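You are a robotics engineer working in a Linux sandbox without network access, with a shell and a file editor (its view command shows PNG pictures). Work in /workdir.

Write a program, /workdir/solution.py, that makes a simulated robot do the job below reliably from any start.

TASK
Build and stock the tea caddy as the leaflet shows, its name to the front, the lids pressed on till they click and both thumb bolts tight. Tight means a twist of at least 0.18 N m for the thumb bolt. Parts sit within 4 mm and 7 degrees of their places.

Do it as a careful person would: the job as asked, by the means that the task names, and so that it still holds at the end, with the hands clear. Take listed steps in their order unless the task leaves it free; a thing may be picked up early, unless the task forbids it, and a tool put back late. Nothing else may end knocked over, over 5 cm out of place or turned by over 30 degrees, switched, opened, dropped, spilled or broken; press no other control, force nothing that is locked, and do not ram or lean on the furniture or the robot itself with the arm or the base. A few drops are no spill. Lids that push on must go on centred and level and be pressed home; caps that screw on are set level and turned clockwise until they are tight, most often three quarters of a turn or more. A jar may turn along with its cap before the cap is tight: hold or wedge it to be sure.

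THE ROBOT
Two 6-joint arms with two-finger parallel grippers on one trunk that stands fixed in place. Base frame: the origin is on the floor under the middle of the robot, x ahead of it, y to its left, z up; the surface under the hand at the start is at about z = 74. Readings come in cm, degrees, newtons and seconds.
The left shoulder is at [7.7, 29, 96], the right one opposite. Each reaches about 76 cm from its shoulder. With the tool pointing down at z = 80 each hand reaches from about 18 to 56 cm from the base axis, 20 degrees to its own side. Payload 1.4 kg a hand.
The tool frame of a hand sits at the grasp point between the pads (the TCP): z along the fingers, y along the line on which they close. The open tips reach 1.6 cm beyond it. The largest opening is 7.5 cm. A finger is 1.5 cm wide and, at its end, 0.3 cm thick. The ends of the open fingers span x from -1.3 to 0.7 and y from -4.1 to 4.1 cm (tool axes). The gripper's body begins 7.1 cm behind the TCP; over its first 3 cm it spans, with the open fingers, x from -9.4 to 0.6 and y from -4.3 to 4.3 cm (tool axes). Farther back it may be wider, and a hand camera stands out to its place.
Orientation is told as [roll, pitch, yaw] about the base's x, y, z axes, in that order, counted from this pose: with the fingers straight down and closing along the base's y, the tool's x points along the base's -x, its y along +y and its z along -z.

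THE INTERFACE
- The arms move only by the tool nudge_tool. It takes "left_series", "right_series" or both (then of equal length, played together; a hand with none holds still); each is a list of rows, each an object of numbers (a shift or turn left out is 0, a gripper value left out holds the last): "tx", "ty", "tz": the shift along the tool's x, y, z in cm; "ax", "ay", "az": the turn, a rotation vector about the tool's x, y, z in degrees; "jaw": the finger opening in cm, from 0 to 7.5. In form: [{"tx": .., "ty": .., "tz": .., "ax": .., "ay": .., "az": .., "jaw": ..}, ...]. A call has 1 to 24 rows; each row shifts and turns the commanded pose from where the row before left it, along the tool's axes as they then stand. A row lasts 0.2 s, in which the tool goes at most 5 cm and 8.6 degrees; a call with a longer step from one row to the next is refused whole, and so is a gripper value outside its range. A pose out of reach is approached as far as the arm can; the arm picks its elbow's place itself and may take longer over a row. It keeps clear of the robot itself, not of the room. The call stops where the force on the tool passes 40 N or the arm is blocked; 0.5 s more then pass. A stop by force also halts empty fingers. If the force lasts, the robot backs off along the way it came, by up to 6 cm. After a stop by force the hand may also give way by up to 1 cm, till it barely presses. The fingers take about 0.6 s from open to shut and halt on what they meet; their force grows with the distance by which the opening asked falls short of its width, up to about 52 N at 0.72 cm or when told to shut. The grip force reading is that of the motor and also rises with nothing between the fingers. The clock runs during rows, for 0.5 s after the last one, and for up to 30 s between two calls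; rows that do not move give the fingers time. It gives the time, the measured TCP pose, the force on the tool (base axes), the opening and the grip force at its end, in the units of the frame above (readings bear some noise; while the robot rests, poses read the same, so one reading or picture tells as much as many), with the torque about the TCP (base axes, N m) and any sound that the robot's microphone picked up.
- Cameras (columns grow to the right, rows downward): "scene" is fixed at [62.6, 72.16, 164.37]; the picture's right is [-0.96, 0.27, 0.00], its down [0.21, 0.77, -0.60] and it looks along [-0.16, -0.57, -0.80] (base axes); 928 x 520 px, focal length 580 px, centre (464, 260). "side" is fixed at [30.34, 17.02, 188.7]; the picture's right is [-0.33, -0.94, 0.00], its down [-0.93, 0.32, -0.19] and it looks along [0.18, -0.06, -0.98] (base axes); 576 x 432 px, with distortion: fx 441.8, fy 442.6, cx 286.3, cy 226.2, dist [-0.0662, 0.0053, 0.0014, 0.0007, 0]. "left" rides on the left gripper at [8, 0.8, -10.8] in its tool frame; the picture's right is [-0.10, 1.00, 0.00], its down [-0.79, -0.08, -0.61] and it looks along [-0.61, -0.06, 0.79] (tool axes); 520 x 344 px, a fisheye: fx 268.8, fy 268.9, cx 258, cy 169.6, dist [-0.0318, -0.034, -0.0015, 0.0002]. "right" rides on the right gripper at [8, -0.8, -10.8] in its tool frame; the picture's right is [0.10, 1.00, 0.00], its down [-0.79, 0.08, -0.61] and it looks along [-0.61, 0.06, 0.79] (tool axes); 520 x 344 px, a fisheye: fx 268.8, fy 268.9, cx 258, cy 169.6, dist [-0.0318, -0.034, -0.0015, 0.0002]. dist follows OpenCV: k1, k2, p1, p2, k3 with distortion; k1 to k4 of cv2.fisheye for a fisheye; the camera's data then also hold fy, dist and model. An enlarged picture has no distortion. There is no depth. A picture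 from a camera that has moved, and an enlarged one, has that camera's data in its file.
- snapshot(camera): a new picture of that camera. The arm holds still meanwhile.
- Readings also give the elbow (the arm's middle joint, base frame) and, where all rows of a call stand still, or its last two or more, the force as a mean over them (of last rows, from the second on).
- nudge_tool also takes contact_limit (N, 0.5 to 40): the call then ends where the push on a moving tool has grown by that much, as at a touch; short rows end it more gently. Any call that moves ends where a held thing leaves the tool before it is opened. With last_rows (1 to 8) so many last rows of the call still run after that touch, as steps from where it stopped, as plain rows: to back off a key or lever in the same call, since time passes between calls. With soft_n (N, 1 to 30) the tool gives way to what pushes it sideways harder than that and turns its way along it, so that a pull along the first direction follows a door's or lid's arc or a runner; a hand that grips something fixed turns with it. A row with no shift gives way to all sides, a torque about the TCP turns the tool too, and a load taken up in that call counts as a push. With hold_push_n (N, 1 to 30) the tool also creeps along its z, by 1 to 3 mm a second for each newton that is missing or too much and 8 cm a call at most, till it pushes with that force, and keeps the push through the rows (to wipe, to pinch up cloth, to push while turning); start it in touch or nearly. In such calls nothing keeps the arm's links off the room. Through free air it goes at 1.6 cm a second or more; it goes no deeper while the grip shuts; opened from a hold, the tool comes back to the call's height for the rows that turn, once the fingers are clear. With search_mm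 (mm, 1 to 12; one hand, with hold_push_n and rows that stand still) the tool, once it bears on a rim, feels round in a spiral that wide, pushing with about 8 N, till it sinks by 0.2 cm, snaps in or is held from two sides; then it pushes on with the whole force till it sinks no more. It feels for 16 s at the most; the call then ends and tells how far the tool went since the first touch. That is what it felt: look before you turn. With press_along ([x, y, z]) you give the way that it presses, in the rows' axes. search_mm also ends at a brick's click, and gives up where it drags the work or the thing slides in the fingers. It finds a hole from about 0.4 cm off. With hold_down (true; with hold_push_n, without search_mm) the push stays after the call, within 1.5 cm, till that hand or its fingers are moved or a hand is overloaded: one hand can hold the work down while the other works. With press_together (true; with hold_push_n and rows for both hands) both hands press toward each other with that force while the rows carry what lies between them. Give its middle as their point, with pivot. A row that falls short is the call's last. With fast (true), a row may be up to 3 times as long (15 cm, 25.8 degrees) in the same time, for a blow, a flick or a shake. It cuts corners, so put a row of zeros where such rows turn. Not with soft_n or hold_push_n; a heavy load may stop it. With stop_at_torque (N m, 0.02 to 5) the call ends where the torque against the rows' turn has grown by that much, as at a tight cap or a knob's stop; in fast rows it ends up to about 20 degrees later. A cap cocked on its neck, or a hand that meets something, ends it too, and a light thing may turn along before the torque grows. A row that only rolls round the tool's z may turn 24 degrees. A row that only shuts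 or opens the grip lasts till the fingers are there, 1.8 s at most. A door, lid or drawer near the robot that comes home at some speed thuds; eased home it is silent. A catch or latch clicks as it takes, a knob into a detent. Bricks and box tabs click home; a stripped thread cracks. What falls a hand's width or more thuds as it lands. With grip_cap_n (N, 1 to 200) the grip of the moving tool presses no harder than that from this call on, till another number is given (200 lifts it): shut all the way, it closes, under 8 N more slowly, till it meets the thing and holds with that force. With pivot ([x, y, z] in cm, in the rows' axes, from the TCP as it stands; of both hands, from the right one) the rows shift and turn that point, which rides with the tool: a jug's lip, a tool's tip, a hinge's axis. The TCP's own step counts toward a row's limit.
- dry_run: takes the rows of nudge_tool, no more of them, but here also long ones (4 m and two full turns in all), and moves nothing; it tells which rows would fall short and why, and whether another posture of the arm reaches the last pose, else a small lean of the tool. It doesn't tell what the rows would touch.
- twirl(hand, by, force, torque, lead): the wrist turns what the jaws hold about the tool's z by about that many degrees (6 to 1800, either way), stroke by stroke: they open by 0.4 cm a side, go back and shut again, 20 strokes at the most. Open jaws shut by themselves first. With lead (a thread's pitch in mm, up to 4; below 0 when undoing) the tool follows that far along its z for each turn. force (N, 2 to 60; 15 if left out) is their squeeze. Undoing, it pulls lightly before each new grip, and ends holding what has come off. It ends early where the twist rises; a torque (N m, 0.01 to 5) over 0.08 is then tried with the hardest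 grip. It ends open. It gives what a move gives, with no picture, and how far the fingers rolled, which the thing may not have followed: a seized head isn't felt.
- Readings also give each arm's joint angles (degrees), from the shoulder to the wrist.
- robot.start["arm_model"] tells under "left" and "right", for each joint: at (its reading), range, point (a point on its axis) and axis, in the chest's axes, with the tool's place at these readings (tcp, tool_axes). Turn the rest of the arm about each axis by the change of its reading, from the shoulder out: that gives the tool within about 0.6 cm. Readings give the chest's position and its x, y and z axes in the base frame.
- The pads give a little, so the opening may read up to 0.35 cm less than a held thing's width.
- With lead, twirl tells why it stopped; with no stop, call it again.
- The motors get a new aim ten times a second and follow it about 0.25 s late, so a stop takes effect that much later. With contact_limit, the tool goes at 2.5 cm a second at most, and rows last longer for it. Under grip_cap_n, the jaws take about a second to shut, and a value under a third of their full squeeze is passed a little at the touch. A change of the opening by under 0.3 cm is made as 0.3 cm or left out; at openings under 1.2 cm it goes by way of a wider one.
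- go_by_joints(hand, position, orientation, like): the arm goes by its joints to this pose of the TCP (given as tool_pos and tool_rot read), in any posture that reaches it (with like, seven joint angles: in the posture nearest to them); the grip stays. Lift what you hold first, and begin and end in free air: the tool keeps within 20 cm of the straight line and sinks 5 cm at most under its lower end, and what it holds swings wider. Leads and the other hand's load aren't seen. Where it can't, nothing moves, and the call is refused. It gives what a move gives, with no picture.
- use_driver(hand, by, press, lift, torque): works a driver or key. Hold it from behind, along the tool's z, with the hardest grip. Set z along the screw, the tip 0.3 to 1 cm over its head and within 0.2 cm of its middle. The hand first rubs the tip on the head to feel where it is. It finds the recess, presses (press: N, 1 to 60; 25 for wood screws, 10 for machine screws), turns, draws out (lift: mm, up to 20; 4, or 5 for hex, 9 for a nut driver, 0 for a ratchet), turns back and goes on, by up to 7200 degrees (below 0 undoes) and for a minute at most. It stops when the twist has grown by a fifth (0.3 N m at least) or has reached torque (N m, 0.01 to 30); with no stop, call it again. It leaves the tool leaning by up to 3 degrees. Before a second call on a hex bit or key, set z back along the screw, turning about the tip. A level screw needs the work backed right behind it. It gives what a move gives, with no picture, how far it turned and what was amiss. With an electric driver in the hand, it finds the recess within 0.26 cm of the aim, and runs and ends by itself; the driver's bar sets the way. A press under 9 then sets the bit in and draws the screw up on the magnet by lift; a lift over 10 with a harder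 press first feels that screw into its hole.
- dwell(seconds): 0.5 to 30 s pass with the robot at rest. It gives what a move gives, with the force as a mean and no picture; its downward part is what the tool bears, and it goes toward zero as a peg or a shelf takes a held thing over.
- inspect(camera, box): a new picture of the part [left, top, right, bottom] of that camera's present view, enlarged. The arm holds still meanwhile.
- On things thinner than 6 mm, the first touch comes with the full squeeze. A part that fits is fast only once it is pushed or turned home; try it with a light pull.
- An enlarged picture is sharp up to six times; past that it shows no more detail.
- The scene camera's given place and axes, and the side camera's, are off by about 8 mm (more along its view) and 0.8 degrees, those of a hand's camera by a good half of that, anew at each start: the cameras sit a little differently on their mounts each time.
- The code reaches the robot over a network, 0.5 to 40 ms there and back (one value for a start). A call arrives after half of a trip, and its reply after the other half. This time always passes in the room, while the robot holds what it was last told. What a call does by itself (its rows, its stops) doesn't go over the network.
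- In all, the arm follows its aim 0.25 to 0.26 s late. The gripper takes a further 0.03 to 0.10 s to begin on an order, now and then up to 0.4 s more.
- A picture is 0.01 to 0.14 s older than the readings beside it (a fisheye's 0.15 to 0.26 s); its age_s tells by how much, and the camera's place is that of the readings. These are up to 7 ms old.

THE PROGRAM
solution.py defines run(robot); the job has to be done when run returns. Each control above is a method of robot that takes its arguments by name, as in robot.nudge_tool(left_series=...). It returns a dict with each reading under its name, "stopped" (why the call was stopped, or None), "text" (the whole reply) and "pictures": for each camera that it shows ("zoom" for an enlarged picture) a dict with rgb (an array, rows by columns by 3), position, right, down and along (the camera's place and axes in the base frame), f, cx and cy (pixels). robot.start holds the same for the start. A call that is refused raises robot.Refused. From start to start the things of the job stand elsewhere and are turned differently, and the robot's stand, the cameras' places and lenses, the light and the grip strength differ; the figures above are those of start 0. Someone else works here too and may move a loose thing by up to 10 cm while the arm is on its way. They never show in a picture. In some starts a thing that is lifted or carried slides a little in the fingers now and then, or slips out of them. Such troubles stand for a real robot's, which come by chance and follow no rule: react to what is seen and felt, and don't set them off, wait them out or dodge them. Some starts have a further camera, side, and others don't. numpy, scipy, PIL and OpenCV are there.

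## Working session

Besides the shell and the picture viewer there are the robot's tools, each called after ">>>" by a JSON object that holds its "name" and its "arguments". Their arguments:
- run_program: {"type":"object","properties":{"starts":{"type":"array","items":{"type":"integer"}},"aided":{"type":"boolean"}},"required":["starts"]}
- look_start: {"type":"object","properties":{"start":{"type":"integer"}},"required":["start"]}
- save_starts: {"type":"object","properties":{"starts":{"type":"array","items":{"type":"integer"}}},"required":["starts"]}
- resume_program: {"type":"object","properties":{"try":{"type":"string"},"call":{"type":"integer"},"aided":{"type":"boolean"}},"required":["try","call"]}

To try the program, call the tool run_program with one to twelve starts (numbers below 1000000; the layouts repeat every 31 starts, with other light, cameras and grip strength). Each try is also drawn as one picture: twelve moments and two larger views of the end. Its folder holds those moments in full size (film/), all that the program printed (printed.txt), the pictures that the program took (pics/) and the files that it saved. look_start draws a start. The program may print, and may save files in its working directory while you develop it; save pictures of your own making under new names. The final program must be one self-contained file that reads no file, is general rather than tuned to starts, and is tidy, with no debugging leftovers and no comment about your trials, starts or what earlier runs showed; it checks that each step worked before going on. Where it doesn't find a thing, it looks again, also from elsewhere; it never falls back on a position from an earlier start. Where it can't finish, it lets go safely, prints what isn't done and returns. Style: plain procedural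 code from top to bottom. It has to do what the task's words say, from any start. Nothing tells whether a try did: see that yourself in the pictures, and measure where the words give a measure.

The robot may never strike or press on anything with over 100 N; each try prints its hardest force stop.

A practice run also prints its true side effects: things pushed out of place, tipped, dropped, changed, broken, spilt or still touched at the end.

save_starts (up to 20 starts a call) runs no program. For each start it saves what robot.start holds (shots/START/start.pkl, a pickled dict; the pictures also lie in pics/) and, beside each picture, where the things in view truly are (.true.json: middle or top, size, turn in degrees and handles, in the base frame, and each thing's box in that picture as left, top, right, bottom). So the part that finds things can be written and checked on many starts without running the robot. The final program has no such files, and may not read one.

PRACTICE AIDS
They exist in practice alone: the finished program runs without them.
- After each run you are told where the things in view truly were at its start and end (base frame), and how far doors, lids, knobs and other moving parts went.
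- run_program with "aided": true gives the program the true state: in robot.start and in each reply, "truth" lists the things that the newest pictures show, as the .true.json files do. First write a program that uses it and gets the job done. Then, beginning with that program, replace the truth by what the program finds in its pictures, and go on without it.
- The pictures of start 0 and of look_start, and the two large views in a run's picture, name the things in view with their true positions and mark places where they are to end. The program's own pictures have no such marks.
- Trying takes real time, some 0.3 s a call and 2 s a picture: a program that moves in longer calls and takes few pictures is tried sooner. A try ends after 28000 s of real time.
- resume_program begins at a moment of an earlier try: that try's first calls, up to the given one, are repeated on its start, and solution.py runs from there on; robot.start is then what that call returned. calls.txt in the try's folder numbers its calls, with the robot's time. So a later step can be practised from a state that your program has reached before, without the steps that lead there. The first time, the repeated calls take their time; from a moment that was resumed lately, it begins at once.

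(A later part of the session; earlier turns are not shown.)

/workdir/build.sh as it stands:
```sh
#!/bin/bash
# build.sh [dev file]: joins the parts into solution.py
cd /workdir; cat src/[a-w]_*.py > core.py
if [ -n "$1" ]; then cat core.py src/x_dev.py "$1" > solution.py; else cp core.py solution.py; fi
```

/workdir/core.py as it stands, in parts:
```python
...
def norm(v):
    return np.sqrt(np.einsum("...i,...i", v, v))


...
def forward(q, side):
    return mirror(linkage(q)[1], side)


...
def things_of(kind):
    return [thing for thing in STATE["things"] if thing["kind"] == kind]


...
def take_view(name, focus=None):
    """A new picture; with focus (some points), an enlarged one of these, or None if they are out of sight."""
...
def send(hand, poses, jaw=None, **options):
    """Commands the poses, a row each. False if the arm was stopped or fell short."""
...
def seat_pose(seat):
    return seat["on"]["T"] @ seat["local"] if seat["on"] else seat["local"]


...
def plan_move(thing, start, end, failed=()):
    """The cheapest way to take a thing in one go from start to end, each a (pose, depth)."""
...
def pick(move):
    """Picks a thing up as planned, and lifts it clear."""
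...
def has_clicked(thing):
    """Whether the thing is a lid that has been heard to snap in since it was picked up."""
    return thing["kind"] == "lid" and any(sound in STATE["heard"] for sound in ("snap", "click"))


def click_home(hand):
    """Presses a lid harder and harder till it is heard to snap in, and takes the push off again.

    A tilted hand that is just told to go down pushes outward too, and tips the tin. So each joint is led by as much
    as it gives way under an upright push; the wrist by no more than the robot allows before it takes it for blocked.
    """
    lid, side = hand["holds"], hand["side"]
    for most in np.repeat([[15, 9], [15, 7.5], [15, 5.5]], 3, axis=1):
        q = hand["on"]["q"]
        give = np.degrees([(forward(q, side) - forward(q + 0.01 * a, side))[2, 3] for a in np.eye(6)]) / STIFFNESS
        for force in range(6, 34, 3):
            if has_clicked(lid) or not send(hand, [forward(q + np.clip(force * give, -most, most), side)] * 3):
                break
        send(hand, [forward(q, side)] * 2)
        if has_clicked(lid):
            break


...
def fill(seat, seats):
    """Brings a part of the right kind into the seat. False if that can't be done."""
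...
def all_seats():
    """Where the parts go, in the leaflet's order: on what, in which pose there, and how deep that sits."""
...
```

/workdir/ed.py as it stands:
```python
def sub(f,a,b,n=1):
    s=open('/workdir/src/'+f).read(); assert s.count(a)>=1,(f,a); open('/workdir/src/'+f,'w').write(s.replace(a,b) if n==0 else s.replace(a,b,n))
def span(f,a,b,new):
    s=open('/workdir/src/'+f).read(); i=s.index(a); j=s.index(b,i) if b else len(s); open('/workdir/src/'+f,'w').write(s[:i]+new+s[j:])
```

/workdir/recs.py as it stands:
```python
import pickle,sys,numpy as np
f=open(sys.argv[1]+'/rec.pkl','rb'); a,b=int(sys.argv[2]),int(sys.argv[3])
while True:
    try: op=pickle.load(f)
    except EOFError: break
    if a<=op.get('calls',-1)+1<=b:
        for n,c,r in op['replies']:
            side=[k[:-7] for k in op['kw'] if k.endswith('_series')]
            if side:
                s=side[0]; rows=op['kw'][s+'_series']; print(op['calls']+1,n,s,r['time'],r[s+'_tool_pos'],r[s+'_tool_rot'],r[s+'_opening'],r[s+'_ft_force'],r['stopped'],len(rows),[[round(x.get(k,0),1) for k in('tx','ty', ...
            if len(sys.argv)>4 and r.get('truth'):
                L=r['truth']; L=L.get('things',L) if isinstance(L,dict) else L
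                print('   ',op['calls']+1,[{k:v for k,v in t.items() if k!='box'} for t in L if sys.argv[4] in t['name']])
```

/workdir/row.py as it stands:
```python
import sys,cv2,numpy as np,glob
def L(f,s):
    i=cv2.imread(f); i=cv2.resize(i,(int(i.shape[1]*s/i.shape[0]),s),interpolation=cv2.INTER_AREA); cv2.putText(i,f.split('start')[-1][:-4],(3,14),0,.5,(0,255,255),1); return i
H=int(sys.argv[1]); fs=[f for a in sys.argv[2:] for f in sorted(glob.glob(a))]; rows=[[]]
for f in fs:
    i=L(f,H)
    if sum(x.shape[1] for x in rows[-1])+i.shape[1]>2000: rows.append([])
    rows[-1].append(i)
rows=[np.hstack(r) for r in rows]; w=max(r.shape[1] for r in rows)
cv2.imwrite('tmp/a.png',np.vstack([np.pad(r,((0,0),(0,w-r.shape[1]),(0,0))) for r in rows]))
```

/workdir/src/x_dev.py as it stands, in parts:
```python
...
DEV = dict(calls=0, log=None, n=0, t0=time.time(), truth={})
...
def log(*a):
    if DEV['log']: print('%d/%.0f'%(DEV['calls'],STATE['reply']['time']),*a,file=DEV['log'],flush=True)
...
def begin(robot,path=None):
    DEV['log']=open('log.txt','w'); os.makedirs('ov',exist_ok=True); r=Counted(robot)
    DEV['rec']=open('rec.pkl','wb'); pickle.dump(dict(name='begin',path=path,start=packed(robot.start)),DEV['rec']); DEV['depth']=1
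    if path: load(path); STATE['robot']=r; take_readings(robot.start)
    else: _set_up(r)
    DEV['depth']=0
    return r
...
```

```bash
cd /workdir; grep -v register runs/040_start8/log.txt | sed -E 's/eq \[[^]]*\]//' | cut -c1-200 | tail -36
```

```text
631/835   drive r 3  True dq [ 0.04  1.57  0.97 -2.91  0.23  0.07]  e [ 0.   -0.02  0.15] F [-1.  1.  1.] o 4.17
633/838   drive r 3  True dq [-0.03 -1.56 -0.47  2.04 -0.02 -0.02]  e [-0.12 -0.2  -0.71] F [-0. -0. -2.] o 1.65
634/838 look#3 lid 0.32 x2 ri0.32/45 d [ 0.01  0.04  0.27 -1.03  0.71  0.  ] at [-21.1  -18.71   0.99  -1.86   0.98  89.25] 
636/844   drive r 24  True dq [-30.62 -17.67  12.91   3.11  -0.5   -1.31]  e [ 0.01 -0.14  0.23] F [-0.  0.  1.] o 1.65
638/844 look#4 lid 0.62 x2 ri0.56/42 sc0.70/37 d [ 0.    0.03 -0.11  2.2  -1.03 -0.  ] at [ 2.71  3.01 11.03  2.59 -0.86 60.18] 
639/844 look#5 camomile 0.84  ri0.84/422 d [-0.    0.01 -0.   -0.12 -0.05  0.  ] at [ 2.8   2.97  1.2  -0.12 -0.05 15.  ] true [2.8 2.9 1.2] yaw -96 tilt 0
640/848   drive r 2  True dq [ 0.14  3.8  -3.77  2.77  0.52 -0.08]  e [-0.19 -0.02 -0.29] F [-1. -1. -2.] o 1.65
641/848   drive r 1  True dq [-0.09  0.03 -0.59  0.27 -0.02 -0.11]  e [ 0.13 -0.04  0.05] F [-1.  0. -0.] o 1.65
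642/849   drive r 1  True dq [ 0.11 -0.03  0.09  0.15  0.03 -0.02]  e [-0.28  0.01 -0.15] F [ 2.  3. -0.] o 1.65
643/850   drive r 1  True dq [-0.14  0.01 -0.09 -0.51  0.02 -0.09]  e [ 0.2  -0.01  0.21] F [-1. -1. -1.] o 1.65
644/851   drive r 1  True dq [ 0.15 -0.12  0.6  -0.27  0.1  -0.07]  e [0.17 0.17 0.22] F [ 1.  0. -1.] o 1.65
646/851 look#6 lid 0.48 x2 ri0.32/40 sc0.61/50 d [-0.    0.03  0.05 -1.65  1.13 -0.01] at [ 2.72  3.29  9.28 -1.28  0.91 59.86] 
647/854   drive r 1  True dq [ 0.19 -2.13  5.38 -4.79  0.24 -0.09]  e [ 0.07 -0.07 -0.29] F [ 3.  1. -0.] o 1.65
648/855   drive r 1  True dq [ 0.1  -0.5   0.4  -0.22  0.02  0.05]  e [-0.13 -0.06 -0.16] F [ 3.  1. -2.] o 1.65
649/856   drive r 1  True dq [-0.02  0.02 -0.24 -0.09  0.01  0.04]  e [-0.   -0.11 -0.15] F [-1. -1. -1.] o 1.65
650/856   drive r 1  True dq [ 0.11 -0.19  0.15 -0.27  0.07 -0.01]  e [-0.09  0.01 -0.15] F [ 2.  2. -0.] o 1.65
651/857   drive r 1  True dq [-0.04 -0.07 -0.11 -0.03  0.04 -0.05]  e [-0.02 -0.04 -0.13] F [ 0.  1. -1.] o 1.65
653/857 look#7 lid 0.48 x2 ri0.36/39 sc0.60/37 d [-0.01 -0.02  0.02 -1.    0.5  -0.  ] at [ 2.83  2.88  8.89 -1.27  0.61 59.93] 
655/869   drive r 46 T True dq [-0.04 -0.33  3.59 -4.75 -0.1  -0.02]  e [ 0.1  -0.03  0.31] F [-3. -2. -0.] o 1.65
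656/871   drive r 2 T True dq [ 0.08  0.74  0.08 -0.36  0.04  0.21]  e [0.03 0.17 0.64] F [-2. -0.  3.] o 1.65
657/872   lean True e [ 0.05  2.41  1.56  3.93 -0.1   0.12] dp [-0.06 -0.11 -0.07] [0.8, 0.8, 5.7]
658/873   lean True e [-0.06  3.61  2.15  6.14 -0.35  0.12] dp [-0.14 -0.1  -0.19] [-0.7, -0.6, 8.2]
659/874   lean True e [ 0.02  4.72  3.07  7.91 -0.21  0.1 ] dp [-0.18 -0.16 -0.27] [-0.2, -0.7, 10.5]
660/874   TEXT nudge_tool stopped in row 3 (right hand): the arm was blocked; the commanded pose is now the measured one
660/876   lean False e [ 0.01  5.89  3.97  9.28 -0.39 -0.12] dp [ 0.11  0.03 -0.05] [-0.6, -0.6, 3.8]
661/877   lean True e [-0.03 -0.1   0.05  0.24 -0.16 -0.17] dp [ 0.08  0.05 -0.01] [0.7, -0.1, 1.9]
662/878   lean True e [-0.02  2.39  1.45  3.99 -0.22 -0.02] dp [-0.05 -0.04 -0.17] [1.0, 0.5, 7.0]
663/879   lean True e [ 0.06  3.56  2.28  5.91 -0.15  0.12] dp [-0.06 -0.12 -0.23] [0.0, -0.1, 7.7]
664/880   lean True e [ 0.06  4.8   2.84  7.23 -0.21  0.13] dp [-0.09 -0.15 -0.3 ] [-0.1, -0.4, 11.8]
665/881   lean True e [ 0.11  6.01  3.3   7.55 -0.39  0.1 ] dp [-0.08 -0.25 -0.44] [-3.0, -1.4, 17.0]
666/881   TEXT nudge_tool heard: snap | stopped in row 3 (right hand): the arm was blocked; the commanded pose is now the measured one
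666/883   lean False e [ 0.06  7.41  3.75  8.78 -0.44 -0.29] dp [ 0.13 -0.   -0.17] [-2.4, -0.5, 4.5]
667/884   lean True e [ 0.    0.16 -0.56  0.4  -0.06 -0.07] dp [-0.   -0.03 -0.12] [-0.8, 0.6, 0.8]
669/886   drive r 4  True dq [-0.04 -2.24 -3.25  5.5  -0.03 -0.03]  e [-0.25 -0.2  -0.53] F [ 0. -0. -0.] o 2.45
670/886 look#8 lid 0.80  ri0.80/30 d [ 0.   -0.02 -0.02  0.05 -0.11  0.  ] at [ 2.82  2.95  7.96  0.11 -0.15 60.  ] 
670/886 MARK 14 real 1268
```

```bash
cd /workdir; cat > e9.py <<'E'
_pl,_ch2=place,click_home
def place(hand,seat):
    if not DEV.get('laid'): return False
    return _pl(hand,seat)
_la=lower_anyhow
def lower_anyhow(hand):
    DEV['laid']=1; ok=_la(hand); log('LOWER',ok); return ok
def click_home(hand):
    DEV['ch']=DEV.get('ch',0)+1
    if DEV['ch']>1: _ch2(hand)
def run(robot):
    begin(robot,'/workdir/runs/039_start8/state_13.pkl'); seats=all_seats()
    for k in (14,): print(k,seats[k]['kind'],fill(seats[k],seats),flush=True)
E
./build.sh e9.py
```

```text
(no output)
```

>>> {"name": "resume_program", "arguments": {"try": "039_start8", "call": 621, "aided": true}}

```text
start 8: the program ran to its end; ended at 919 s after 69 calls; force stops 0; side effects: none; picture: runs/041_start8/film.png
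truly, at the start (base frame, cm): tea caddy middle [52.3, 4.5, 76.0], turned -90.0 degrees; long divider middle [40.5, 1.7, 75.8], turned -96.0 degrees; short divider middle [57.8, -16.6, 75.8], turned -92.0 degrees; short divider middle [57.6, -20.8, 75.8], turned -92.0 degrees; short divider middle [57.4, -25.0, 75.8], turned -92.0 degrees; sugar carton middle [48.2, -37.7, 76.3], turned -103.0 degrees; coffee carton middle [57.2, -47.3, 76.3], turned 30.0 degrees; creamer carton middle [33.7, -21.8, 76.3], turned -102.0 degrees; cocoa carton middle [42.1, -19.4, 76.3], turned -23.0 degrees; black tea tin middle [41.5, 45.7, 77.7], turned 63.0 degrees; green tea tin middle [68.5, 40.0, 77.7], turned -113.0 degrees; camomile tin middle [51.1, 46.5, 77.7], turned -104.0 degrees; spoon beaker middle [64.7, 22.0, 77.7], turned -66.0 degrees; handle post middle [56.6, -31.7, 79.2], turned -86.0 degrees; handle post middle [57.0, -37.3, 79.2], turned -86.0 degrees; handle bar middle [33.4, 3.0, 75.0], turned -87.0 degrees
truly, at the end (base frame, cm): tea caddy middle [52.3, 4.5, 76.0], turned -90.0 degrees; long divider middle [52.3, 4.5, 76.6], turned -90.0 degrees; short divider middle [52.3, -1.4, 76.6], turned -90.0 degrees; short divider middle [52.3, 10.3, 76.6], turned -90.0 degrees; short divider middle [52.3, 4.4, 76.6], turned -90.0 degrees; sugar carton middle [49.5, 13.1, 77.5], turned -90.0 degrees; coffee carton middle [49.4, 7.3, 77.5], turned 90.0 degrees; creamer carton middle [49.4, 1.5, 77.5], turned -91.0 degrees; cocoa carton middle [49.5, -4.2, 77.5], turned 90.0 degrees; black tea tin middle [55.2, 13.2, 78.9], turned 19.0 degrees; green tea tin middle [55.1, 7.5, 78.9], turned 157.0 degrees; camomile tin middle [55.2, 1.4, 78.9], turned 173.0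 degrees; spoon beaker middle [55.2, -4.4, 78.9], turned -126.0 degrees; handle post middle [56.6, -31.7, 79.2], turned -86.0 degrees; handle post middle [57.0, -37.3, 79.2], turned -86.0 degrees; handle bar middle [33.4, 3.0, 75.0], turned -87.0 degrees
14 lid True
```

```bash
cd /workdir; grep -v -E "register|drive . [1-3]  " runs/041_start8/log.txt | sed -E 's/(eq|dq) \[[^]]*\]//g' | cut -c1-180 | tail -70
```

```text
621/814 PLAN lid 1.4 right [60. 40.  0.] [0.   0.   2.42] direct 0s
623/821   drive l 28  True   e [ 0.04 -0.07  0.42] F [ 0. -1. -1.] o 7.49
624/821   find long rack True [40.36  2.82] [40.38  2.88]
626/830   drive r 36  True   e [-0.16  0.09  0.18] F [-1. -2.  1.] o 4.17
627/830 look#1 lid 0.87  ri0.87/39 d [-0.01 -0.07  0.    0.    0.    0.  ] at [-21.28 -18.58  -0.     0.     0.    89.4 ] 
628/833   drive r 6  True   e [-0.05 -0.11  0.15] F [-0.  0. -0.] o 4.17
629/833 look#2 lid 0.79  ri0.79/53 d [ 0.11  0.03  0.    0.    0.   -0.  ] at [-21.32 -18.52  -0.     0.     0.    89.43] 
634/838 look#3 lid 0.26 x2 ri0.26/46 d [-0.01 -0.01  0.17  0.02  0.09 -0.01] at [-21.04 -18.72   1.02  -0.72   0.59  89.27] 
636/846   drive r 27  True   e [ 0.07  0.04 -0.25] F [0. 0. 1.] o 1.65
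637/847   drive r 4 T True   e [-0.13  0.16  0.18] F [ 0. -1.  5.] o 1.65
637/847 LOWER True
639/850   drive r 5  True   e [ 0.17 -0.01  0.22] F [ 1.  1. -2.] o 7.46
643/850   find lid True [ 34.09 -19.82] [ 33.02 -19.64]
643/850 PLAN lid 1.0 left [-61.  30.   0.] [-0.  -0.   2.4] direct 0s
644/856   drive r 16  True   e [-0.14  0.09  0.2 ] F [ 0.  2. -1.] o 7.46
647/866   drive l 39  True   e [ 0.01 -0.19 -0.18] F [-1.  2. -0.] o 4.2
648/866 look#4 lid 0.92  le0.92/48 d [-0.08 -0.03  0.    0.    0.    0.  ] at [ 25.   -19.67  -0.     0.     0.   118.76] 
649/868   drive l 5  True   e [-0.05  0.09 -0.01] F [ 0. -1.  0.] o 4.2
650/868 look#5 lid 0.84  le0.84/53 d [ 0.04 -0.06  0.    0.    0.    0.  ] at [ 25.05 -19.59  -0.     0.     0.   118.78] 
655/874 look#6 lid 0.52 x2 le0.52/49 d [ 0.    0.05  0.05 -0.65 -0.04  0.  ] at [ 24.83 -19.68   0.93   0.03   0.16 118.73] 
656/880   drive l 22  True   e [-0.46  0.1  -0.36] F [-0. -1. -1.] o 1.65
659/880 look#7 lid 0.50 x2 le0.56/45 ri0.40/49 sc0.53/61 d [ 0.02  0.16  0.11  4.57  0.42 -0.08] at [  2.77   2.38  10.51   5.73   0.54 149.76] 
660/880 look#8 camomile 0.79  le0.79/404 d [ 0.02  0.01  0.01 -0.09  0.22  0.  ] at [ 2.82  2.98  1.21 -0.09  0.22 15.  ] true [2.8 2.9 1.2] yaw -96 tilt 0
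668/887 look#9 lid 0.53 x2 le0.54/45 ri0.41/51 sc0.61/65 d [ 0.   -0.    0.05 -0.41  0.32 -0.  ] at [  2.95   3.11   9.18  -0.45   0.42 150.05] 
676/895 look#10 lid 0.54 x2 le0.48/43 ri0.43/52 sc0.65/64 d [-0.   -0.01  0.01 -0.44  0.23 -0.  ] at [  2.75   3.14   9.16  -0.58  -0.   150.07] 
684/902 look#11 lid 0.54 x2 le0.49/44 ri0.46/52 sc0.64/62 d [-0.   -0.    0.01 -0.23  0.17 -0.  ] at [  2.71   3.04   9.03  -0.19   0.02 150.03] 
686/915   drive l 46 T True   e [-0.04  0.07  0.23] F [-3.  2.  0.] o 1.65
687/916   drive l 2 T True   e [ 0.07 -0.1   0.54] F [ 0. -0.  7.] o 1.65
689/917   TEXT nudge_tool heard: snap
689/919   drive l 4  True   e [ 0.02 -0.14  0.19] F [-0.  1. -2.] o 2.45
690/919 look#12 lid 0.91  le0.91/37 d [-0.17 -0.11  0.1   0.33 -0.21 -0.  ] at [  3.03   2.98   8.09   0.32  -0.48 150.  ] 
690/919 MARK 14 real 141
```

```bash
cd /workdir; python3 recs.py runs/041_start8 685 691 | cut -c1-260; ls runs/041_start8 runs/041_start8/film runs/041_start8/ov | tr '\n' ' '; python3 row.py 500 runs/040_start8/ov/008_0.jpg runs/041_start8/ov/012_0.jpg
```

```text
685 nudge_tool left 909.7 [54.41, 0.88, 86.58] [-2.9, -38.6, -28.8] 1.65 [3.9, -2.4, 0.0] None 24 [[1.4, -0.2, 1.3], [0.5, -0.0, 0.2], [0.1, 0.0, 0.1], [-1.1, -0.1, -1.1], [0.0, -0.0, 0.0], [0.4, -0.2, 0.9], [0.3, 0.0, -0.0], [-0.1, 0.2, 0.0], [0.0, 0.0, -0.0]
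686 nudge_tool left 914.8 [54.48, 0.9, 86.38] [-2.9, -38.2, -28.4] 1.65 [-3.0, 1.6, 0.0] None 23 [[0.1, -0.1, -0.0], [0.1, -0.1, 0.0], [-0.9, -0.3, -0.2], [1.5, 0.0, 1.1], [-0.1, 0.0, 0.1], [-0.1, 0.2, 0.1], [-0.1, 0.0, 0.1], [-0.0, 0.6, -0.0], [-0.6, 0.1, -0.
687 nudge_tool left 916.0 [54.58, 0.73, 86.3] [-2.8, -38.5, -28.9] 1.65 [0.0, -0.3, 6.8] None 3 [[-0.2, -0.3, 0.2], [1.0, 0.0, 0.4], [0.0, 0.0, 0.0]]
688 nudge_tool left 917.2 [54.59, 0.76, 86.27] [-2.5, -38.5, -29.2] 2.45 [-0.3, 0.1, 2.8] None 1 [[0.0, 0.0, 0.0]]
689 nudge_tool left 918.7 [54.63, 0.64, 89.55] [-2.5, -38.9, -29.3] 2.45 [-0.3, 0.9, -1.8] None 5 [[-2.6, -0.1, -2.3], [-0.5, -0.0, -0.6], [-0.5, -0.0, -0.6], [-0.5, -0.0, -0.6], [0.0, 0.0, 0.0]]
runs/041_start8: calls.txt film film.png log.txt ov pics printed.txt rec.pkl solution.py state_14.pkl  runs/041_start8/film: 00_814s.png 01_814s.png 02_850s.png 03_850s.png 04_850s.png 05_850s.png 06_898s.png 07_898s.png 08_898s.png 09_898s.png 10_919s.png 11_919s.png  runs/041_start8/ov: 001_0.jpg 002_0.jpg 003_0.jpg 004_0.jpg 005_0.jpg 006_0.jpg 007_0.jpg 007_1.jpg 007_2.jpg 008_0.jpg 009_0.jpg 009_1.jpg 009_2.jpg 010_0.jpg 010_1.jpg 010_2.jpg 011_0.jpg 011_1.jpg 011_2.jpg 012_0.jpg 
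```

View /workdir/tmp/a.png

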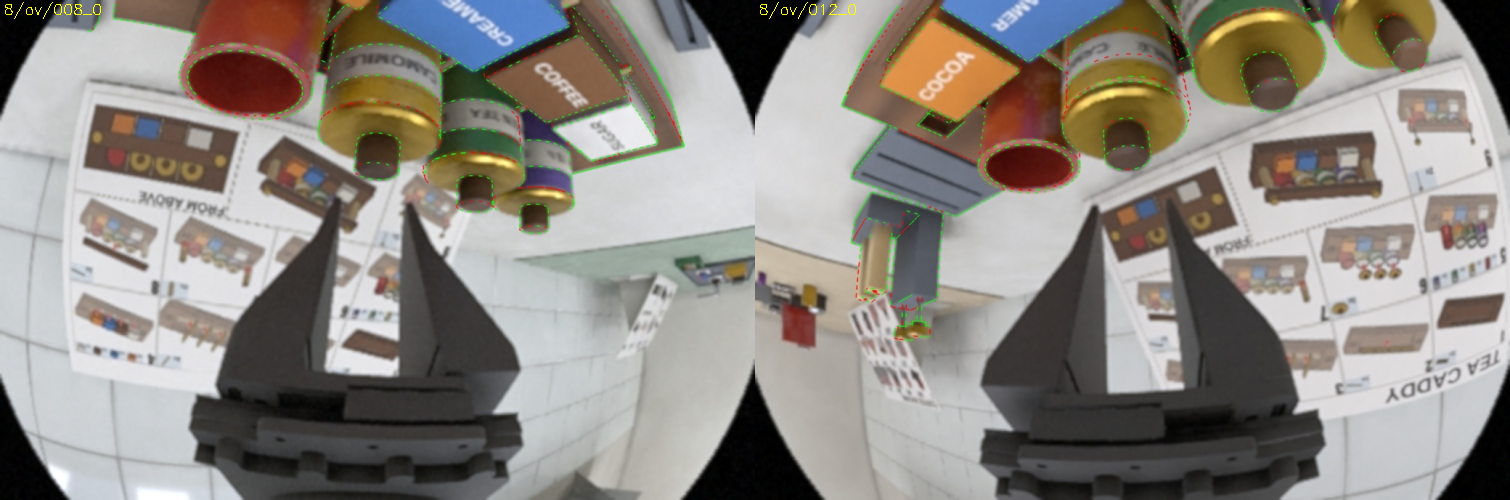

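```bash
cd /workdir; cat runs/0[34]*/log.txt | grep -o "heard: [a-z, ]*" | sort | uniq -c; cat >> e9.py <<'E'
    lid=min(things_of('lid'),key=lambda t:norm((t['T']-seat_pose(seats[14]))[:3,3])); e=(seat_pose(seats[14]),.65)
    m=plan_move(lid,e,e); print(pick(m)); take_view('scene'); print([(t['name'],t['centre']) for t in DEV['truth'] if 'cam' in t['name'] or 'lid' in t['name']])
E
./build.sh e9.py
```

```text
     31 heard: snap
      2 heard: snap 
```

>>> {"name": "resume_program", "arguments": {"try": "039_start8", "call": 621, "aided": true}}

```text
start 8: the program ran to its end; ended at 1015 s after 147 calls; force stops 0; side effects: none; picture: runs/042_start8/film.png
truly, at the start (base frame, cm): tea caddy middle [52.3, 4.5, 76.0], turned -90.0 degrees; long divider middle [40.5, 1.7, 75.8], turned -96.0 degrees; short divider middle [57.8, -16.6, 75.8], turned -92.0 degrees; short divider middle [57.6, -20.8, 75.8], turned -92.0 degrees; short divider middle [57.4, -25.0, 75.8], turned -92.0 degrees; sugar carton middle [48.2, -37.7, 76.3], turned -103.0 degrees; coffee carton middle [57.2, -47.3, 76.3], turned 30.0 degrees; creamer carton middle [33.7, -21.8, 76.3], turned -102.0 degrees; cocoa carton middle [42.1, -19.4, 76.3], turned -23.0 degrees; black tea tin middle [41.5, 45.7, 77.7], turned 63.0 degrees; green tea tin middle [68.5, 40.0, 77.7], turned -113.0 degrees; camomile tin middle [51.1, 46.5, 77.7], turned -104.0 degrees; spoon beaker middle [64.7, 22.0, 77.7], turned -66.0 degrees; handle post middle [56.6, -31.7, 79.2], turned -86.0 degrees; handle post middle [57.0, -37.3, 79.2], turned -86.0 degrees; handle bar middle [33.4, 3.0, 75.0], turned -87.0 degrees
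truly, at the end (base frame, cm): tea caddy middle [52.3, 4.5, 76.0], turned -90.0 degrees; long divider middle [52.3, 4.5, 76.6], turned -90.0 degrees; short divider middle [52.3, -1.4, 76.6], turned -90.0 degrees; short divider middle [52.3, 10.3, 76.6], turned -90.0 degrees; short divider middle [52.3, 4.5, 76.6], turned -90.0 degrees; sugar carton middle [49.5, 13.1, 77.5], turned -90.0 degrees; coffee carton middle [49.4, 7.3, 77.5], turned 90.0 degrees; creamer carton middle [49.4, 1.5, 77.5], turned -91.0 degrees; cocoa carton middle [49.5, -4.2, 77.5], turned 90.0 degrees; black tea tin middle [55.2, 13.2, 78.9], turned 19.0 degrees; green tea tin middle [55.1, 7.5, 78.9], turned 157.0 degrees; camomile tin middle [55.2, 1.5, 78.9], turned 175.0 degrees; spoon beaker middle [55.2, -4.4, 78.9], turned -126.0 degrees; handle post middle [56.6, -31.7, 79.2], turned -86.0 degrees; handle post middle [57.0, -37.3, 79.2], turned -86.0 degrees; handle bar middle [33.4, 3.0, 75.0], turned -87.0 degrees
14 lid True
False
[('camomile tin', [55.2, 1.5, 78.9])]
```

```bash
cd /workdir; grep -v -E "register|drive . [1-3]  " runs/042_start8/log.txt | sed -E 's/(eq|dq) \[[^]]*\]//g' | cut -c1-180 | tail -42
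```

```text
660/879 look#8 camomile 0.81  le0.81/387 d [ 0.01  0.01 -0.   -0.03  0.1   0.  ] at [ 2.81  2.98  1.2  -0.03  0.1  15.  ] true [2.8 2.9 1.2] yaw -96 tilt 0
667/886 look#9 lid 0.51 x2 le0.54/45 ri0.39/51 sc0.59/66 d [ 0.    0.02  0.04 -0.2   0.3  -0.01] at [  2.9    3.03   9.18  -0.22   0.34 149.98] 
669/899   drive l 46 T True   e [0.1  0.13 0.41] F [-3.  2.  1.] o 1.65
673/900 look#10 lid 0.49 x2 le0.51/43 ri0.40/53 sc0.55/64 d [ 0.01 -0.   -0.   -0.32  0.32 -0.01] at [  2.65   2.92   9.38  -0.09   0.37 150.45] 
681/908 look#11 lid 0.52 x2 le0.47/42 ri0.44/52 sc0.62/61 d [-0.01 -0.01  0.01 -0.19  0.24 -0.  ] at [  2.61   3.06   9.02  -0.24   0.22 150.28] 
688/914 look#12 lid 0.55 x2 le0.48/42 ri0.46/52 sc0.66/64 d [ 0.    0.    0.   -0.09  0.16 -0.  ] at [  2.85   3.07   9.23  -0.28   0.1  150.36] 
689/918   drive l 3 T True   e [ 0.04 -0.04  0.35] F [-1. -0.  4.] o 1.65
693/919 look#13 lid 0.54 x2 le0.50/43 ri0.45/52 sc0.64/64 d [-0.01 -0.01  0.01 -0.32  0.18 -0.01] at [  2.81   2.84   9.01  -0.34   0.31 149.71] 
699/925 look#14 lid 0.55 x2 le0.46/43 ri0.47/52 sc0.67/64 d [ 0.    0.01  0.   -0.08  0.11 -0.  ] at [  2.83   3.11   9.2   -0.21   0.17 150.1 ] 
706/930 look#15 lid 0.52 x2 le0.46/44 ri0.44/52 sc0.62/60 d [-0.   -0.    0.   -0.04  0.07 -0.  ] at [  2.77   2.98   8.93  -0.04  -0.1  150.11] 
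708/944   drive l 46 T True   e [ 0.01 -0.01  0.38] F [ 1.  0. -0.] o 1.65
712/945 look#16 lid 0.52 x2 le0.47/44 ri0.43/51 sc0.62/64 d [ 0.03 -0.03 -0.02 -0.68  0.01 -0.02] at [  2.91   2.86   9.39  -0.32  -0.02 150.06] 
720/951 look#17 lid 0.51 x2 le0.48/43 ri0.45/52 sc0.59/61 d [-0.01  0.02  0.    0.3   0.15  0.01] at [  2.92   2.79   8.93   0.52   0.06 149.64] 
728/958 look#18 lid 0.54 x2 le0.54/43 ri0.45/52 sc0.61/62 d [-0.01  0.01 -0.    0.17  0.1   0.  ] at [  2.82   2.87   9.     0.38   0.06 149.92] 
729/962   drive l 3 T True   e [ 0.07 -0.06  0.24] F [0. 0. 2.] o 1.65
730/963   drive l 2 T True   e [ 0.   -0.11  0.61] F [-1. -0.  3.] o 1.65
732/966   drive l 4  True   e [ 0.27 -0.08  0.59] F [ 0. -0. -1.] o 2.45
733/966 look#19 lid 0.95  le0.95/38 d [-0.05 -0.12  0.11  0.23 -0.05  0.  ] at [  2.92   3.06   8.06   0.2   -0.09 150.  ] 
733/966 PLAN lid 1.0 left [-29.  30.   0.] [0.  0.  2.4] direct 0s
734/970   drive l 10  True   e [-0.01  0.1   0.11] F [-3.  1. -1.] o 4.23
735/970 look#20 lid 0.86  le0.86/249 d [ 0.01 -0.02  0.01 -0.07  0.09  0.  ] at [  2.93   3.08   8.08   0.13   0.01 150.  ] 
736/972   drive l 6  True   e [-0.18 -0.   -0.07] F [ 1. -1.  1.] o 4.23
737/972 look#21 lid 0.80  le0.80/442 d [-0.01  0.    0.01 -0.17  0.03  0.  ] at [  2.94   3.07   8.08  -0.04   0.04 150.  ] 
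741/978   drive l 4  True   e [-0.   -0.04 -0.42] F [ 0.  0. -1.] o 1.65
742/978 look#22 lid 0.71  le0.71/44 d [-0.01 -0.1  -0.04 -0.8   0.11  0.  ] at [  2.93   3.17   9.63  -0.57   0.4  149.92] 
743/981   drive l 9  True   e [0.04 0.01 0.3 ] F [ 0. -1.  0.] o 1.65
746/981 look#23 lid 0.61 x2 le0.56/44 ri0.62/58 sc0.62/64 d [ 0.01  0.09  0.02  0.88 -0.27  0.  ] at [  2.62   3.04  11.28   0.52  -0.32 150.17] 
747/981 look#24 camomile 0.84  le0.84/365 d [ 0.04  0.01  0.02 -0.08  0.33  0.  ] at [ 2.85  3.    1.23 -0.05  0.33 15.  ] true [3.  3.  1.2] yaw -95 tilt 0
754/988 look#25 lid 0.52 x2 le0.47/44 ri0.46/54 sc0.61/63 d [-0.    0.    0.01 -0.03 -0.1  -0.  ] at [  2.82   3.09   8.94   0.25  -0.41 150.06] 
756/1001   drive l 46 T True   e [0.02 0.14 0.06] F [-3.  1.  1.] o 1.65
757/1002   drive l 1 T True   e [-0.01 -0.04  0.44] F [1. 0. 3.] o 1.65
758/1003   lean True e [ 0.06  2.22  1.51  3.4   0.36 -0.05] dp [-0.06  0.09 -0.14] [-0.1, -0.1, 5.0]
759/1004   lean True e [ 0.07  3.3   2.23  5.13  0.52 -0.1 ] dp [-0.11  0.12 -0.26] [-1.0, -0.5, 7.0]
760/1005   lean True e [-0.    4.37  2.95  6.76  0.6  -0.13] dp [-0.22  0.14 -0.4 ] [1.4, 0.0, 11.4]
761/1006   lean True e [-0.    5.48  3.55  8.47  0.82 -0.1 ] dp [-0.33  0.19 -0.56] [1.5, -1.2, 13.9]
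762/1007   lean True e [-0.02  6.49  4.31  8.56  0.97 -0.16] dp [-0.34  0.18 -0.69] [0.3, -0.1, 16.2]
763/1007   TEXT nudge_tool heard: snap
763/1008   lean True e [ 0.02  7.55  4.52  9.03  1.15 -0.18] dp [-0.43  0.26 -1.04] [0.3, -0.6, 18.9]
764/1010   lean True e [-0.    0.46 -0.92  0.54  0.01  0.16] dp [-0.13  0.07 -0.02] [-2.1, 1.4, -1.3]
766/1012   drive l 4  True   e [ 0.15 -0.03  0.06] F [-1. -0. -1.] o 2.45
767/1012 look#26 lid 0.88  le0.88/32 d [-0.08 -0.01 -0.01  0.05 -0.03 -0.  ] at [  2.98   3.01   7.95   0.26  -0.21 150.  ] 
767/1012 MARK 14 real 460
```

```bash
cd /workdir; cat > tmp/p.py <<'E'
from ed import *
f='i_handle.py'
sub(f,'''            if has_clicked(lid) or not send(hand, [forward(q + np.clip(force * give, -most, most), side)] * 3):
                break
''','''            pushing = forward(q + np.clip(force * give, -most, most), side)
            if has_clicked(lid) and force > 18 or not send(hand, [pushing] * 3):
                break
''')
E
PYTHONPATH=. python3 tmp/p.py; sed -n '/^def click_home/,/^def touched/p' src/i_handle.py; cat e2.py; ./build.sh e2.py; awk 'length>120' core.py; cat summ.py | head -30
```

```text
def click_home(hand):
    """Presses a lid harder and harder till it is heard to snap in, and takes the push off again.

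    A tilted hand that is just told to go down pushes outward too, and tips the tin. So each joint is led by as much
    as it gives way under an upright push; the wrist by no more than the robot allows before it takes it for blocked.
    """
    lid, side = hand["holds"], hand["side"]
    for most in np.repeat([[15, 9], [15, 7.5], [15, 5.5]], 3, axis=1):
        q = hand["on"]["q"]
        give = np.degrees([(forward(q, side) - forward(q + 0.01 * a, side))[2, 3] for a in np.eye(6)]) / STIFFNESS
        for force in range(6, 34, 3):
            pushing = forward(q + np.clip(force * give, -most, most), side)
            if has_clicked(lid) and force > 18 or not send(hand, [pushing] * 3):
                break
        send(hand, [forward(q, side)] * 2)
        if has_clicked(lid):
            break


def touched(seat):

import sys,re
for run in sys.argv[1:]:
    print('==',run); seg=[]; last=0
    for l in open(f'runs/{run}/log.txt'):
        seg.append(l)
        if ' MARK ' in l:
            n=int(l.split('/')[0]); name=l.split()[2]
            plans=[' '.join(x.split()[2:]).split(' [')[0].replace(' divider','').replace('left','L').replace('right','R')+('' if 'direct' in x else '*') for x in seg if ' PLAN ' in x]
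            looks=[float(re.search(r' (\d\.\d\d) ',x).group(1)) for x in seg if 'look#' in x]
            odd=[('S' if 'search_mm' in x else '') + ('B' if 'blocked' in x else '')+('F' if 'TEXT' in x and 'force' in x else '')+('T' if 'thud' in x else '')+('D' if 'left the' in x or 'slipped' in x else '')+('f' if ' find ' in x else '')+('w' if re.search(r'drive . 46 T',x) else '') for x in seg]
            print(f"{name}:{n-last}c {','.join(plans)} min{min(looks,default=1):.2f} {''.join(odd)}",end=' | '); seg=[]; last=n
    print()
```

>>> {"name": "run_program", "arguments": {"starts": [2,7,9,14], "aided": true}}

```text
start 2: the program ran to its end; ended at 1407 s after 986 calls; force stops 0; side effects: none; picture: runs/043_start2/film.png
truly, at the start (base frame, cm): tea caddy middle [47.6, -0.2, 76.0], turned -95.0 degrees; long divider middle [34.9, 3.8, 75.8], turned -86.0 degrees; short divider middle [51.8, -22.3, 75.8], turned -90.0 degrees; short divider middle [51.8, -26.5, 75.8], turned -90.0 degrees; short divider middle [51.8, -30.7, 75.8], turned -90.0 degrees; sugar carton middle [69.4, -25.7, 76.3], turned -2.0 degrees; coffee carton middle [39.4, -33.7, 76.3], turned 1.0 degrees; creamer carton middle [71.3, -35.1, 76.3], turned 81.0 degrees; cocoa carton middle [40.9, -52.6, 76.3], turned 135.0 degrees; black tea tin middle [66.3, 33.3, 77.7], turned -154.0 degrees; green tea tin middle [60.7, 12.6, 77.7], turned 111.0 degrees; camomile tin middle [26.9, 36.8, 77.7], turned 171.0 degrees; spoon beaker middle [49.7, 23.9, 77.7], turned -172.0 degrees; handle post middle [50.3, -38.3, 79.2], turned -89.0 degrees; handle post middle [50.4, -43.9, 79.2], turned -89.0 degrees; handle bar middle [30.2, -32.8, 75.0], turned -79.0 degrees
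truly, at the end (base frame, cm): tea caddy middle [47.5, -0.1, 76.0], turned -95.0 degrees; short divider middle [47.5, -0.1, 76.6], turned -95.0 degrees; short divider middle [48.1, 5.7, 76.6], turned -95.0 degrees; sugar carton middle [45.4, 8.9, 77.5], turned -5.0 degrees; coffee carton middle [44.9, 3.1, 77.5], turned 85.0 degrees; creamer carton middle [44.4, -2.6, 77.5], turned 175.0 degrees; cocoa carton middle [43.8, -8.5, 77.5], turned -95.0 degrees; black tea tin middle [51.3, 8.2, 78.9], turned 171.0 degrees; green tea tin middle [50.5, 2.4, 78.9], turned 61.0 degrees; camomile tin middle [50.1, -3.3, 78.9], turned -163.0 degrees; spoon beaker middle [49.6, -9.2, 78.9], turned 138.0 degrees; handle post middle [46.1, -14.3, 81.6], turned -95.0 degrees; handle post middle [48.8, 14.0, 81.6], turned -5.0 degrees; handle bar middle [47.4, -0.2, 86.8], turned 85.0 degrees; tin lid middle [51.3, 8.2, 83.2], turned -92.0 degrees; tin lid middle [50.5, 2.4, 83.2], turned 16.0 degrees
Bolt tight: 0.48 N m.
Bolt tight: 0.45 N m.
The tea caddy is built and stocked.

start 7: the program ran to its end; ended at 1359 s after 931 calls; force stops 0; side effects: none; picture: runs/043_start7/film.png
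truly, at the start (base frame, cm): tea caddy middle [41.7, 5.5, 76.0], turned -88.0 degrees; long divider middle [30.7, 6.6, 75.8], turned -88.0 degrees; short divider middle [53.4, -18.4, 75.8], turned -81.0 degrees; short divider middle [54.0, -22.5, 75.8], turned -81.0 degrees; short divider middle [54.6, -26.7, 75.8], turned -81.0 degrees; sugar carton middle [35.5, -22.7, 76.3], turned 18.0 degrees; coffee carton middle [36.1, -32.9, 76.3], turned 91.0 degrees; creamer carton middle [33.6, -46.3, 76.3], turned -63.0 degrees; cocoa carton middle [26.8, -25.5, 76.3], turned -87.0 degrees; black tea tin middle [55.8, 12.7, 77.7], turned 25.0 degrees; green tea tin middle [43.1, 33.6, 77.7], turned -18.0 degrees; camomile tin middle [40.8, 47.4, 77.7], turned -89.0 degrees; spoon beaker middle [51.5, 33.4, 77.7], turned -9.0 degrees; handle post middle [48.9, -34.3, 79.2], turned -79.0 degrees; handle post middle [49.9, -39.8, 79.2], turned -79.0 degrees; handle bar middle [22.1, 10.3, 75.0], turned -90.0 degrees
truly, at the end (base frame, cm): tea caddy middle [41.5, 5.4, 76.0], turned -87.0 degrees; short divider middle [41.5, 5.4, 76.6], turned -87.0 degrees; short divider middle [41.2, 11.2, 76.6], turned -87.0 degrees; short divider middle [41.7, -0.4, 76.6], turned -87.0 degrees; sugar carton middle [38.2, 14.0, 77.5], turned 93.0 degrees; coffee carton middle [38.5, 8.2, 77.5], turned -177.0 degrees; creamer carton middle [38.8, 2.4, 77.5], turned 93.0 degrees; cocoa carton middle [39.0, -3.5, 77.5], turned 3.0 degrees; black tea tin middle [43.9, 14.1, 78.9], turned 13.0 degrees; green tea tin middle [44.1, 8.3, 78.9], turned -75.0 degrees; camomile tin middle [44.4, 2.5, 78.9], turned -176.0 degrees; spoon beaker middle [44.7, -3.2, 78.9], turned -66.0 degrees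; handle post middle [42.2, -8.8, 81.6], turned -87.0 degrees; handle post middle [40.8, 19.5, 81.6], turned 3.0 degrees; handle bar middle [41.5, 5.3, 86.8], turned -87.0 degrees; tin lid middle [43.9, 14.1, 83.2], turned -107.0 degrees
Bolt tight: 0.35 N m.
Bolt tight: 0.34 N m.
The tea caddy is built and stocked.

start 9: the program ran to its end; ended at 1491 s after 1014 calls; force stops 0; side effects: none; picture: runs/043_start9/film.png
truly, at the start (base frame, cm): tea caddy middle [46.3, 6.6, 76.0], turned -95.0 degrees; long divider middle [29.4, 2.1, 75.8], turned -89.0 degrees; short divider middle [37.4, -17.6, 75.8], turned -87.0 degrees; short divider middle [37.6, -21.8, 75.8], turned -87.0 degrees; short divider middle [37.9, -26.0, 75.8], turned -87.0 degrees; sugar carton middle [27.7, -38.9, 76.3], turned 73.0 degrees; coffee carton middle [38.8, -44.2, 76.3], turned -128.0 degrees; creamer carton middle [22.9, -19.8, 76.3], turned -87.0 degrees; cocoa carton middle [21.4, -31.6, 76.3], turned -1.0 degrees; black tea tin middle [52.7, 42.5, 77.7], turned -12.0 degrees; green tea tin middle [51.9, 33.9, 77.7], turned -3.0 degrees; camomile tin middle [25.3, 43.3, 77.7], turned -14.0 degrees; spoon beaker middle [40.3, 35.6, 77.7], turned 140.0 degrees; handle post middle [46.8, -32.2, 79.2], turned -90.0 degrees; handle post middle [46.8, -37.8, 79.2], turned -90.0 degrees; handle bar middle [21.7, 6.5, 75.0], turned 84.0 degrees
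truly, at the end (base frame, cm): tea caddy middle [46.2, 6.6, 76.0], turned -96.0 degrees; long divider middle [46.2, 6.6, 76.6], turned -96.0 degrees; short divider middle [46.8, 12.4, 76.6], turned -96.0 degrees; short divider middle [46.2, 6.6, 76.6], turned -96.0 degrees; short divider middle [45.6, 0.8, 76.6], turned -96.0 degrees; sugar carton middle [44.2, 15.5, 77.5], turned -96.0 degrees; coffee carton middle [43.7, 9.8, 77.5], turned -6.0 degrees; creamer carton middle [43.0, 4.0, 77.5], turned -95.0 degrees; cocoa carton middle [42.4, -1.8, 77.5], turned -6.0 degrees; black tea tin middle [49.9, 14.9, 78.9], turned -48.0 degrees; green tea tin middle [49.3, 9.1, 78.9], turned -69.0 degrees; camomile tin middle [48.7, 3.3, 78.9], turned -110.0 degrees; spoon beaker middle [48.3, -2.5, 78.9], turned 75.0 degrees; handle post middle [47.6, 20.7, 81.6], turned -6.0 degrees; handle post middle [44.9, -7.6, 81.6], turned -96.0 degrees; handle bar middle [46.2, 6.5, 86.8], turned 84.0 degrees
Bolt tight: 0.47 N m.
Bolt tight: 0.41 N m.
The tea caddy is built and stocked.

start 14: the program ran to its end; ended at 1455 s after 993 calls; force stops 0; side effects: none; picture: runs/043_start14/film.png
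truly, at the start (base frame, cm): tea caddy middle [47.3, 13.1, 76.0], turned -85.0 degrees; long divider middle [33.6, 13.5, 75.8], turned -90.0 degrees; short divider middle [51.8, -7.3, 75.8], turned -90.0 degrees; short divider middle [51.8, -11.5, 75.8], turned -90.0 degrees; short divider middle [51.8, -15.7, 75.8], turned -90.0 degrees; sugar carton middle [36.3, -13.6, 76.3], turned 2.0 degrees; coffee carton middle [26.9, -14.4, 76.3], turned 164.0 degrees; creamer carton middle [67.8, -23.1, 76.3], turned 19.0 degrees; cocoa carton middle [34.3, -23.3, 76.3], turned 70.0 degrees; black tea tin middle [45.3, 47.4, 77.7], turned 88.0 degrees; green tea tin middle [70.8, 45.5, 77.7], turned -159.0 degrees; camomile tin middle [38.9, 55.2, 77.7], turned -59.0 degrees; spoon beaker middle [60.7, 58.4, 77.7], turned 95.0 degrees; handle post middle [49.0, -22.2, 79.2], turned -92.0 degrees; handle post middle [48.8, -27.8, 79.2], turned -92.0 degrees; handle bar middle [27.9, 10.7, 75.0], turned -91.0 degrees
truly, at the end (base frame, cm): tea caddy middle [47.0, 13.1, 76.0], turned -86.0 degrees; long divider middle [47.0, 13.2, 76.6], turned -86.0 degrees; short divider middle [46.6, 18.9, 76.6], turned -86.0 degrees; short divider middle [47.1, 13.1, 76.6], turned -86.0 degrees; short divider middle [47.5, 7.4, 76.6], turned -86.0 degrees; sugar carton middle [43.6, 21.6, 77.5], turned 94.0 degrees; coffee carton middle [44.0, 15.9, 77.5], turned -176.0 degrees; creamer carton middle [44.4, 10.1, 77.5], turned -176.0 degrees; cocoa carton middle [44.9, 4.3, 77.5], turned -176.0 degrees; black tea tin middle [49.3, 22.0, 78.9], turned 47.0 degrees; green tea tin middle [49.8, 16.1, 78.9], turned 115.0 degrees; camomile tin middle [50.2, 10.4, 78.9], turned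 -145.0 degrees; spoon beaker middle [50.5, 4.6, 78.9], turned 99.0 degrees; handle post middle [45.9, 27.3, 81.6], turned 5.0 degrees; handle post middle [48.1, -1.0, 81.6], turned -86.0 degrees; handle bar middle [47.0, 13.2, 86.8], turned -85.0 degrees
Bolt tight: 0.48 N m.
Bolt tight: 0.49 N m.
The tea caddy is built and stocked.
```

```bash
cd /workdir; python3 summ.py 043_start2 043_start7 043_start9 043_start14
```

```text
== 043_start2
survey:17c  min1.00  | name:6c  min1.00  | 0:47c long 1.0 L min0.60 w | 1:65c short 1.4 R min0.57 ww | 2:38c short 1.1 R min0.62 w | 3:29c short 1.2 R min0.56 w | 4:48c sugar 1.6 R min0.49  | 5:35c coffee 1.1 R min0.51  | 6:46c creamer 2.6 R min0.53 S | 7:41c cocoa 0.7 R min0.51  | 8:37c black tea 1.1 L min0.72 f | 9:27c green tea 1.1 L min0.76  | 10:34c camomile 2.0 L min0.69 S | 11:28c beaker 1.2 L min0.67  | 12:35c lid 0.7 L min0.58  | 13:43c lid 1.0 L min0.52  | 14:46c lid 1.1 R min0.45 w | 15:44c post 2.0 R min0.58 S | 16:24c post 0.7 R min0.70  | 17:37c bar 2.0 R min0.57 f | 18:40c bolt 1.8 R min0.76  | 19:31c bolt 1.2 R min0.66  | 20:89c  min0.76 f | 21:96c  min0.81  | 
== 043_start7
survey:16c  min1.00 f | name:6c  min1.00  | 0:90c long 0.7 L,long 0.9 L min0.56 ww | 1:32c short 1.2 R min0.70 w | 2:31c short 0.9 R min0.56 w | 3:25c short 1.6 R min0.68 w | 4:44c sugar 1.4 R min0.48 S | 5:47c coffee 0.9 R min0.55 S | 6:29c creamer 0.8 R min0.47  | 7:27c cocoa 1.2 R min0.62  | 8:25c black tea 0.7 L min0.65  | 9:28c green tea 0.5 L min0.70  | 10:29c camomile 0.5 L min0.65  | 11:27c beaker 0.7 L min0.52  | 12:35c lid 0.5 L min0.66 ff | 13:33c lid 0.5 L min0.65  | 14:47c lid 1.7 L min0.53  | 15:34c post 1.8 R min0.66 f | 16:30c post 0.5 R min0.57  | 17:50c bar 1.5 L min0.53 ff | 18:34c bolt 1.7 R min0.78  | 19:32c bolt 1.0 R min0.80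  | 20:90c  min0.74  | 21:87c  min0.71  | 
== 043_start9
survey:16c  min1.00 f | name:6c  min1.00  | 0:46c long 0.8 L min0.53 w | 1:35c short 2.0 L min0.77 w | 2:47c short 1.6 R min0.66 w | 3:27c short 1.0 R min0.68 w | 4:26c sugar 2.4 R min0.56  | 5:36c coffee 1.3 R min0.57  | 6:58c creamer 2.3 L min0.34 fS | 7:64c cocoa 2.7 R,cocoa 3.4 R,cocoa 3.7 R*,cocoa 1.0 L min0.46  | 8:27c black tea 0.6 L min0.78  | 9:35c green tea 0.8 L min0.64  | 10:33c camomile 1.3 L min0.76  | 11:29c beaker 1.1 L min0.60  | 12:40c lid 0.7 L min0.60 f | 13:38c lid 0.8 L min0.53 f | 14:48c lid 1.2 R min0.42 w | 15:74c post 1.7 R*,post 0.6 L min0.57 S | 16:35c post 0.6 R min0.68  | 17:34c bar 1.7 L min0.57  | 18:43c bolt 2.2 R min0.63  | 19:30c bolt 1.1 R min0.72  | 20:87c  min0.78  | 21:97c  min0.62  | 
== 043_start14
survey:16c  min1.00 f | name:6c  min1.00  | 0:40c long 0.9 L min0.46 w | 1:29c short 1.7 L min0.61 w | 2:26c short 1.7 R min0.70 ffw | 3:26c short 1.5 R min0.76 w | 4:39c sugar 1.0 L min0.60 f | 5:28c coffee 0.9 L min0.63  | 6:68c creamer 5.1 R,creamer 6.1 R min0.60 S | 7:34c cocoa 1.4 R min0.46  | 8:28c black tea 0.5 L min0.83  | 9:30c green tea 1.9 L min0.82  | 10:33c camomile 0.7 L min0.66  | 11:36c beaker 1.4 L min0.64  | 12:33c lid 0.4 L min0.60  | 13:39c lid 0.5 L min0.68  | 14:43c lid 0.9 L min0.59  | 15:53c post 1.8 R*,post 0.6 L min0.50  | 16:43c post 0.8 R min0.56 S | 17:37c bar 1.1 L min0.68  | 18:59c bolt 3.8 R*,bolt 1.4 L min0.65  | 19:43c bolt 1.2 R min0.72  | 20:88c  min0.76  | 21:113c  min0.68  | 
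```

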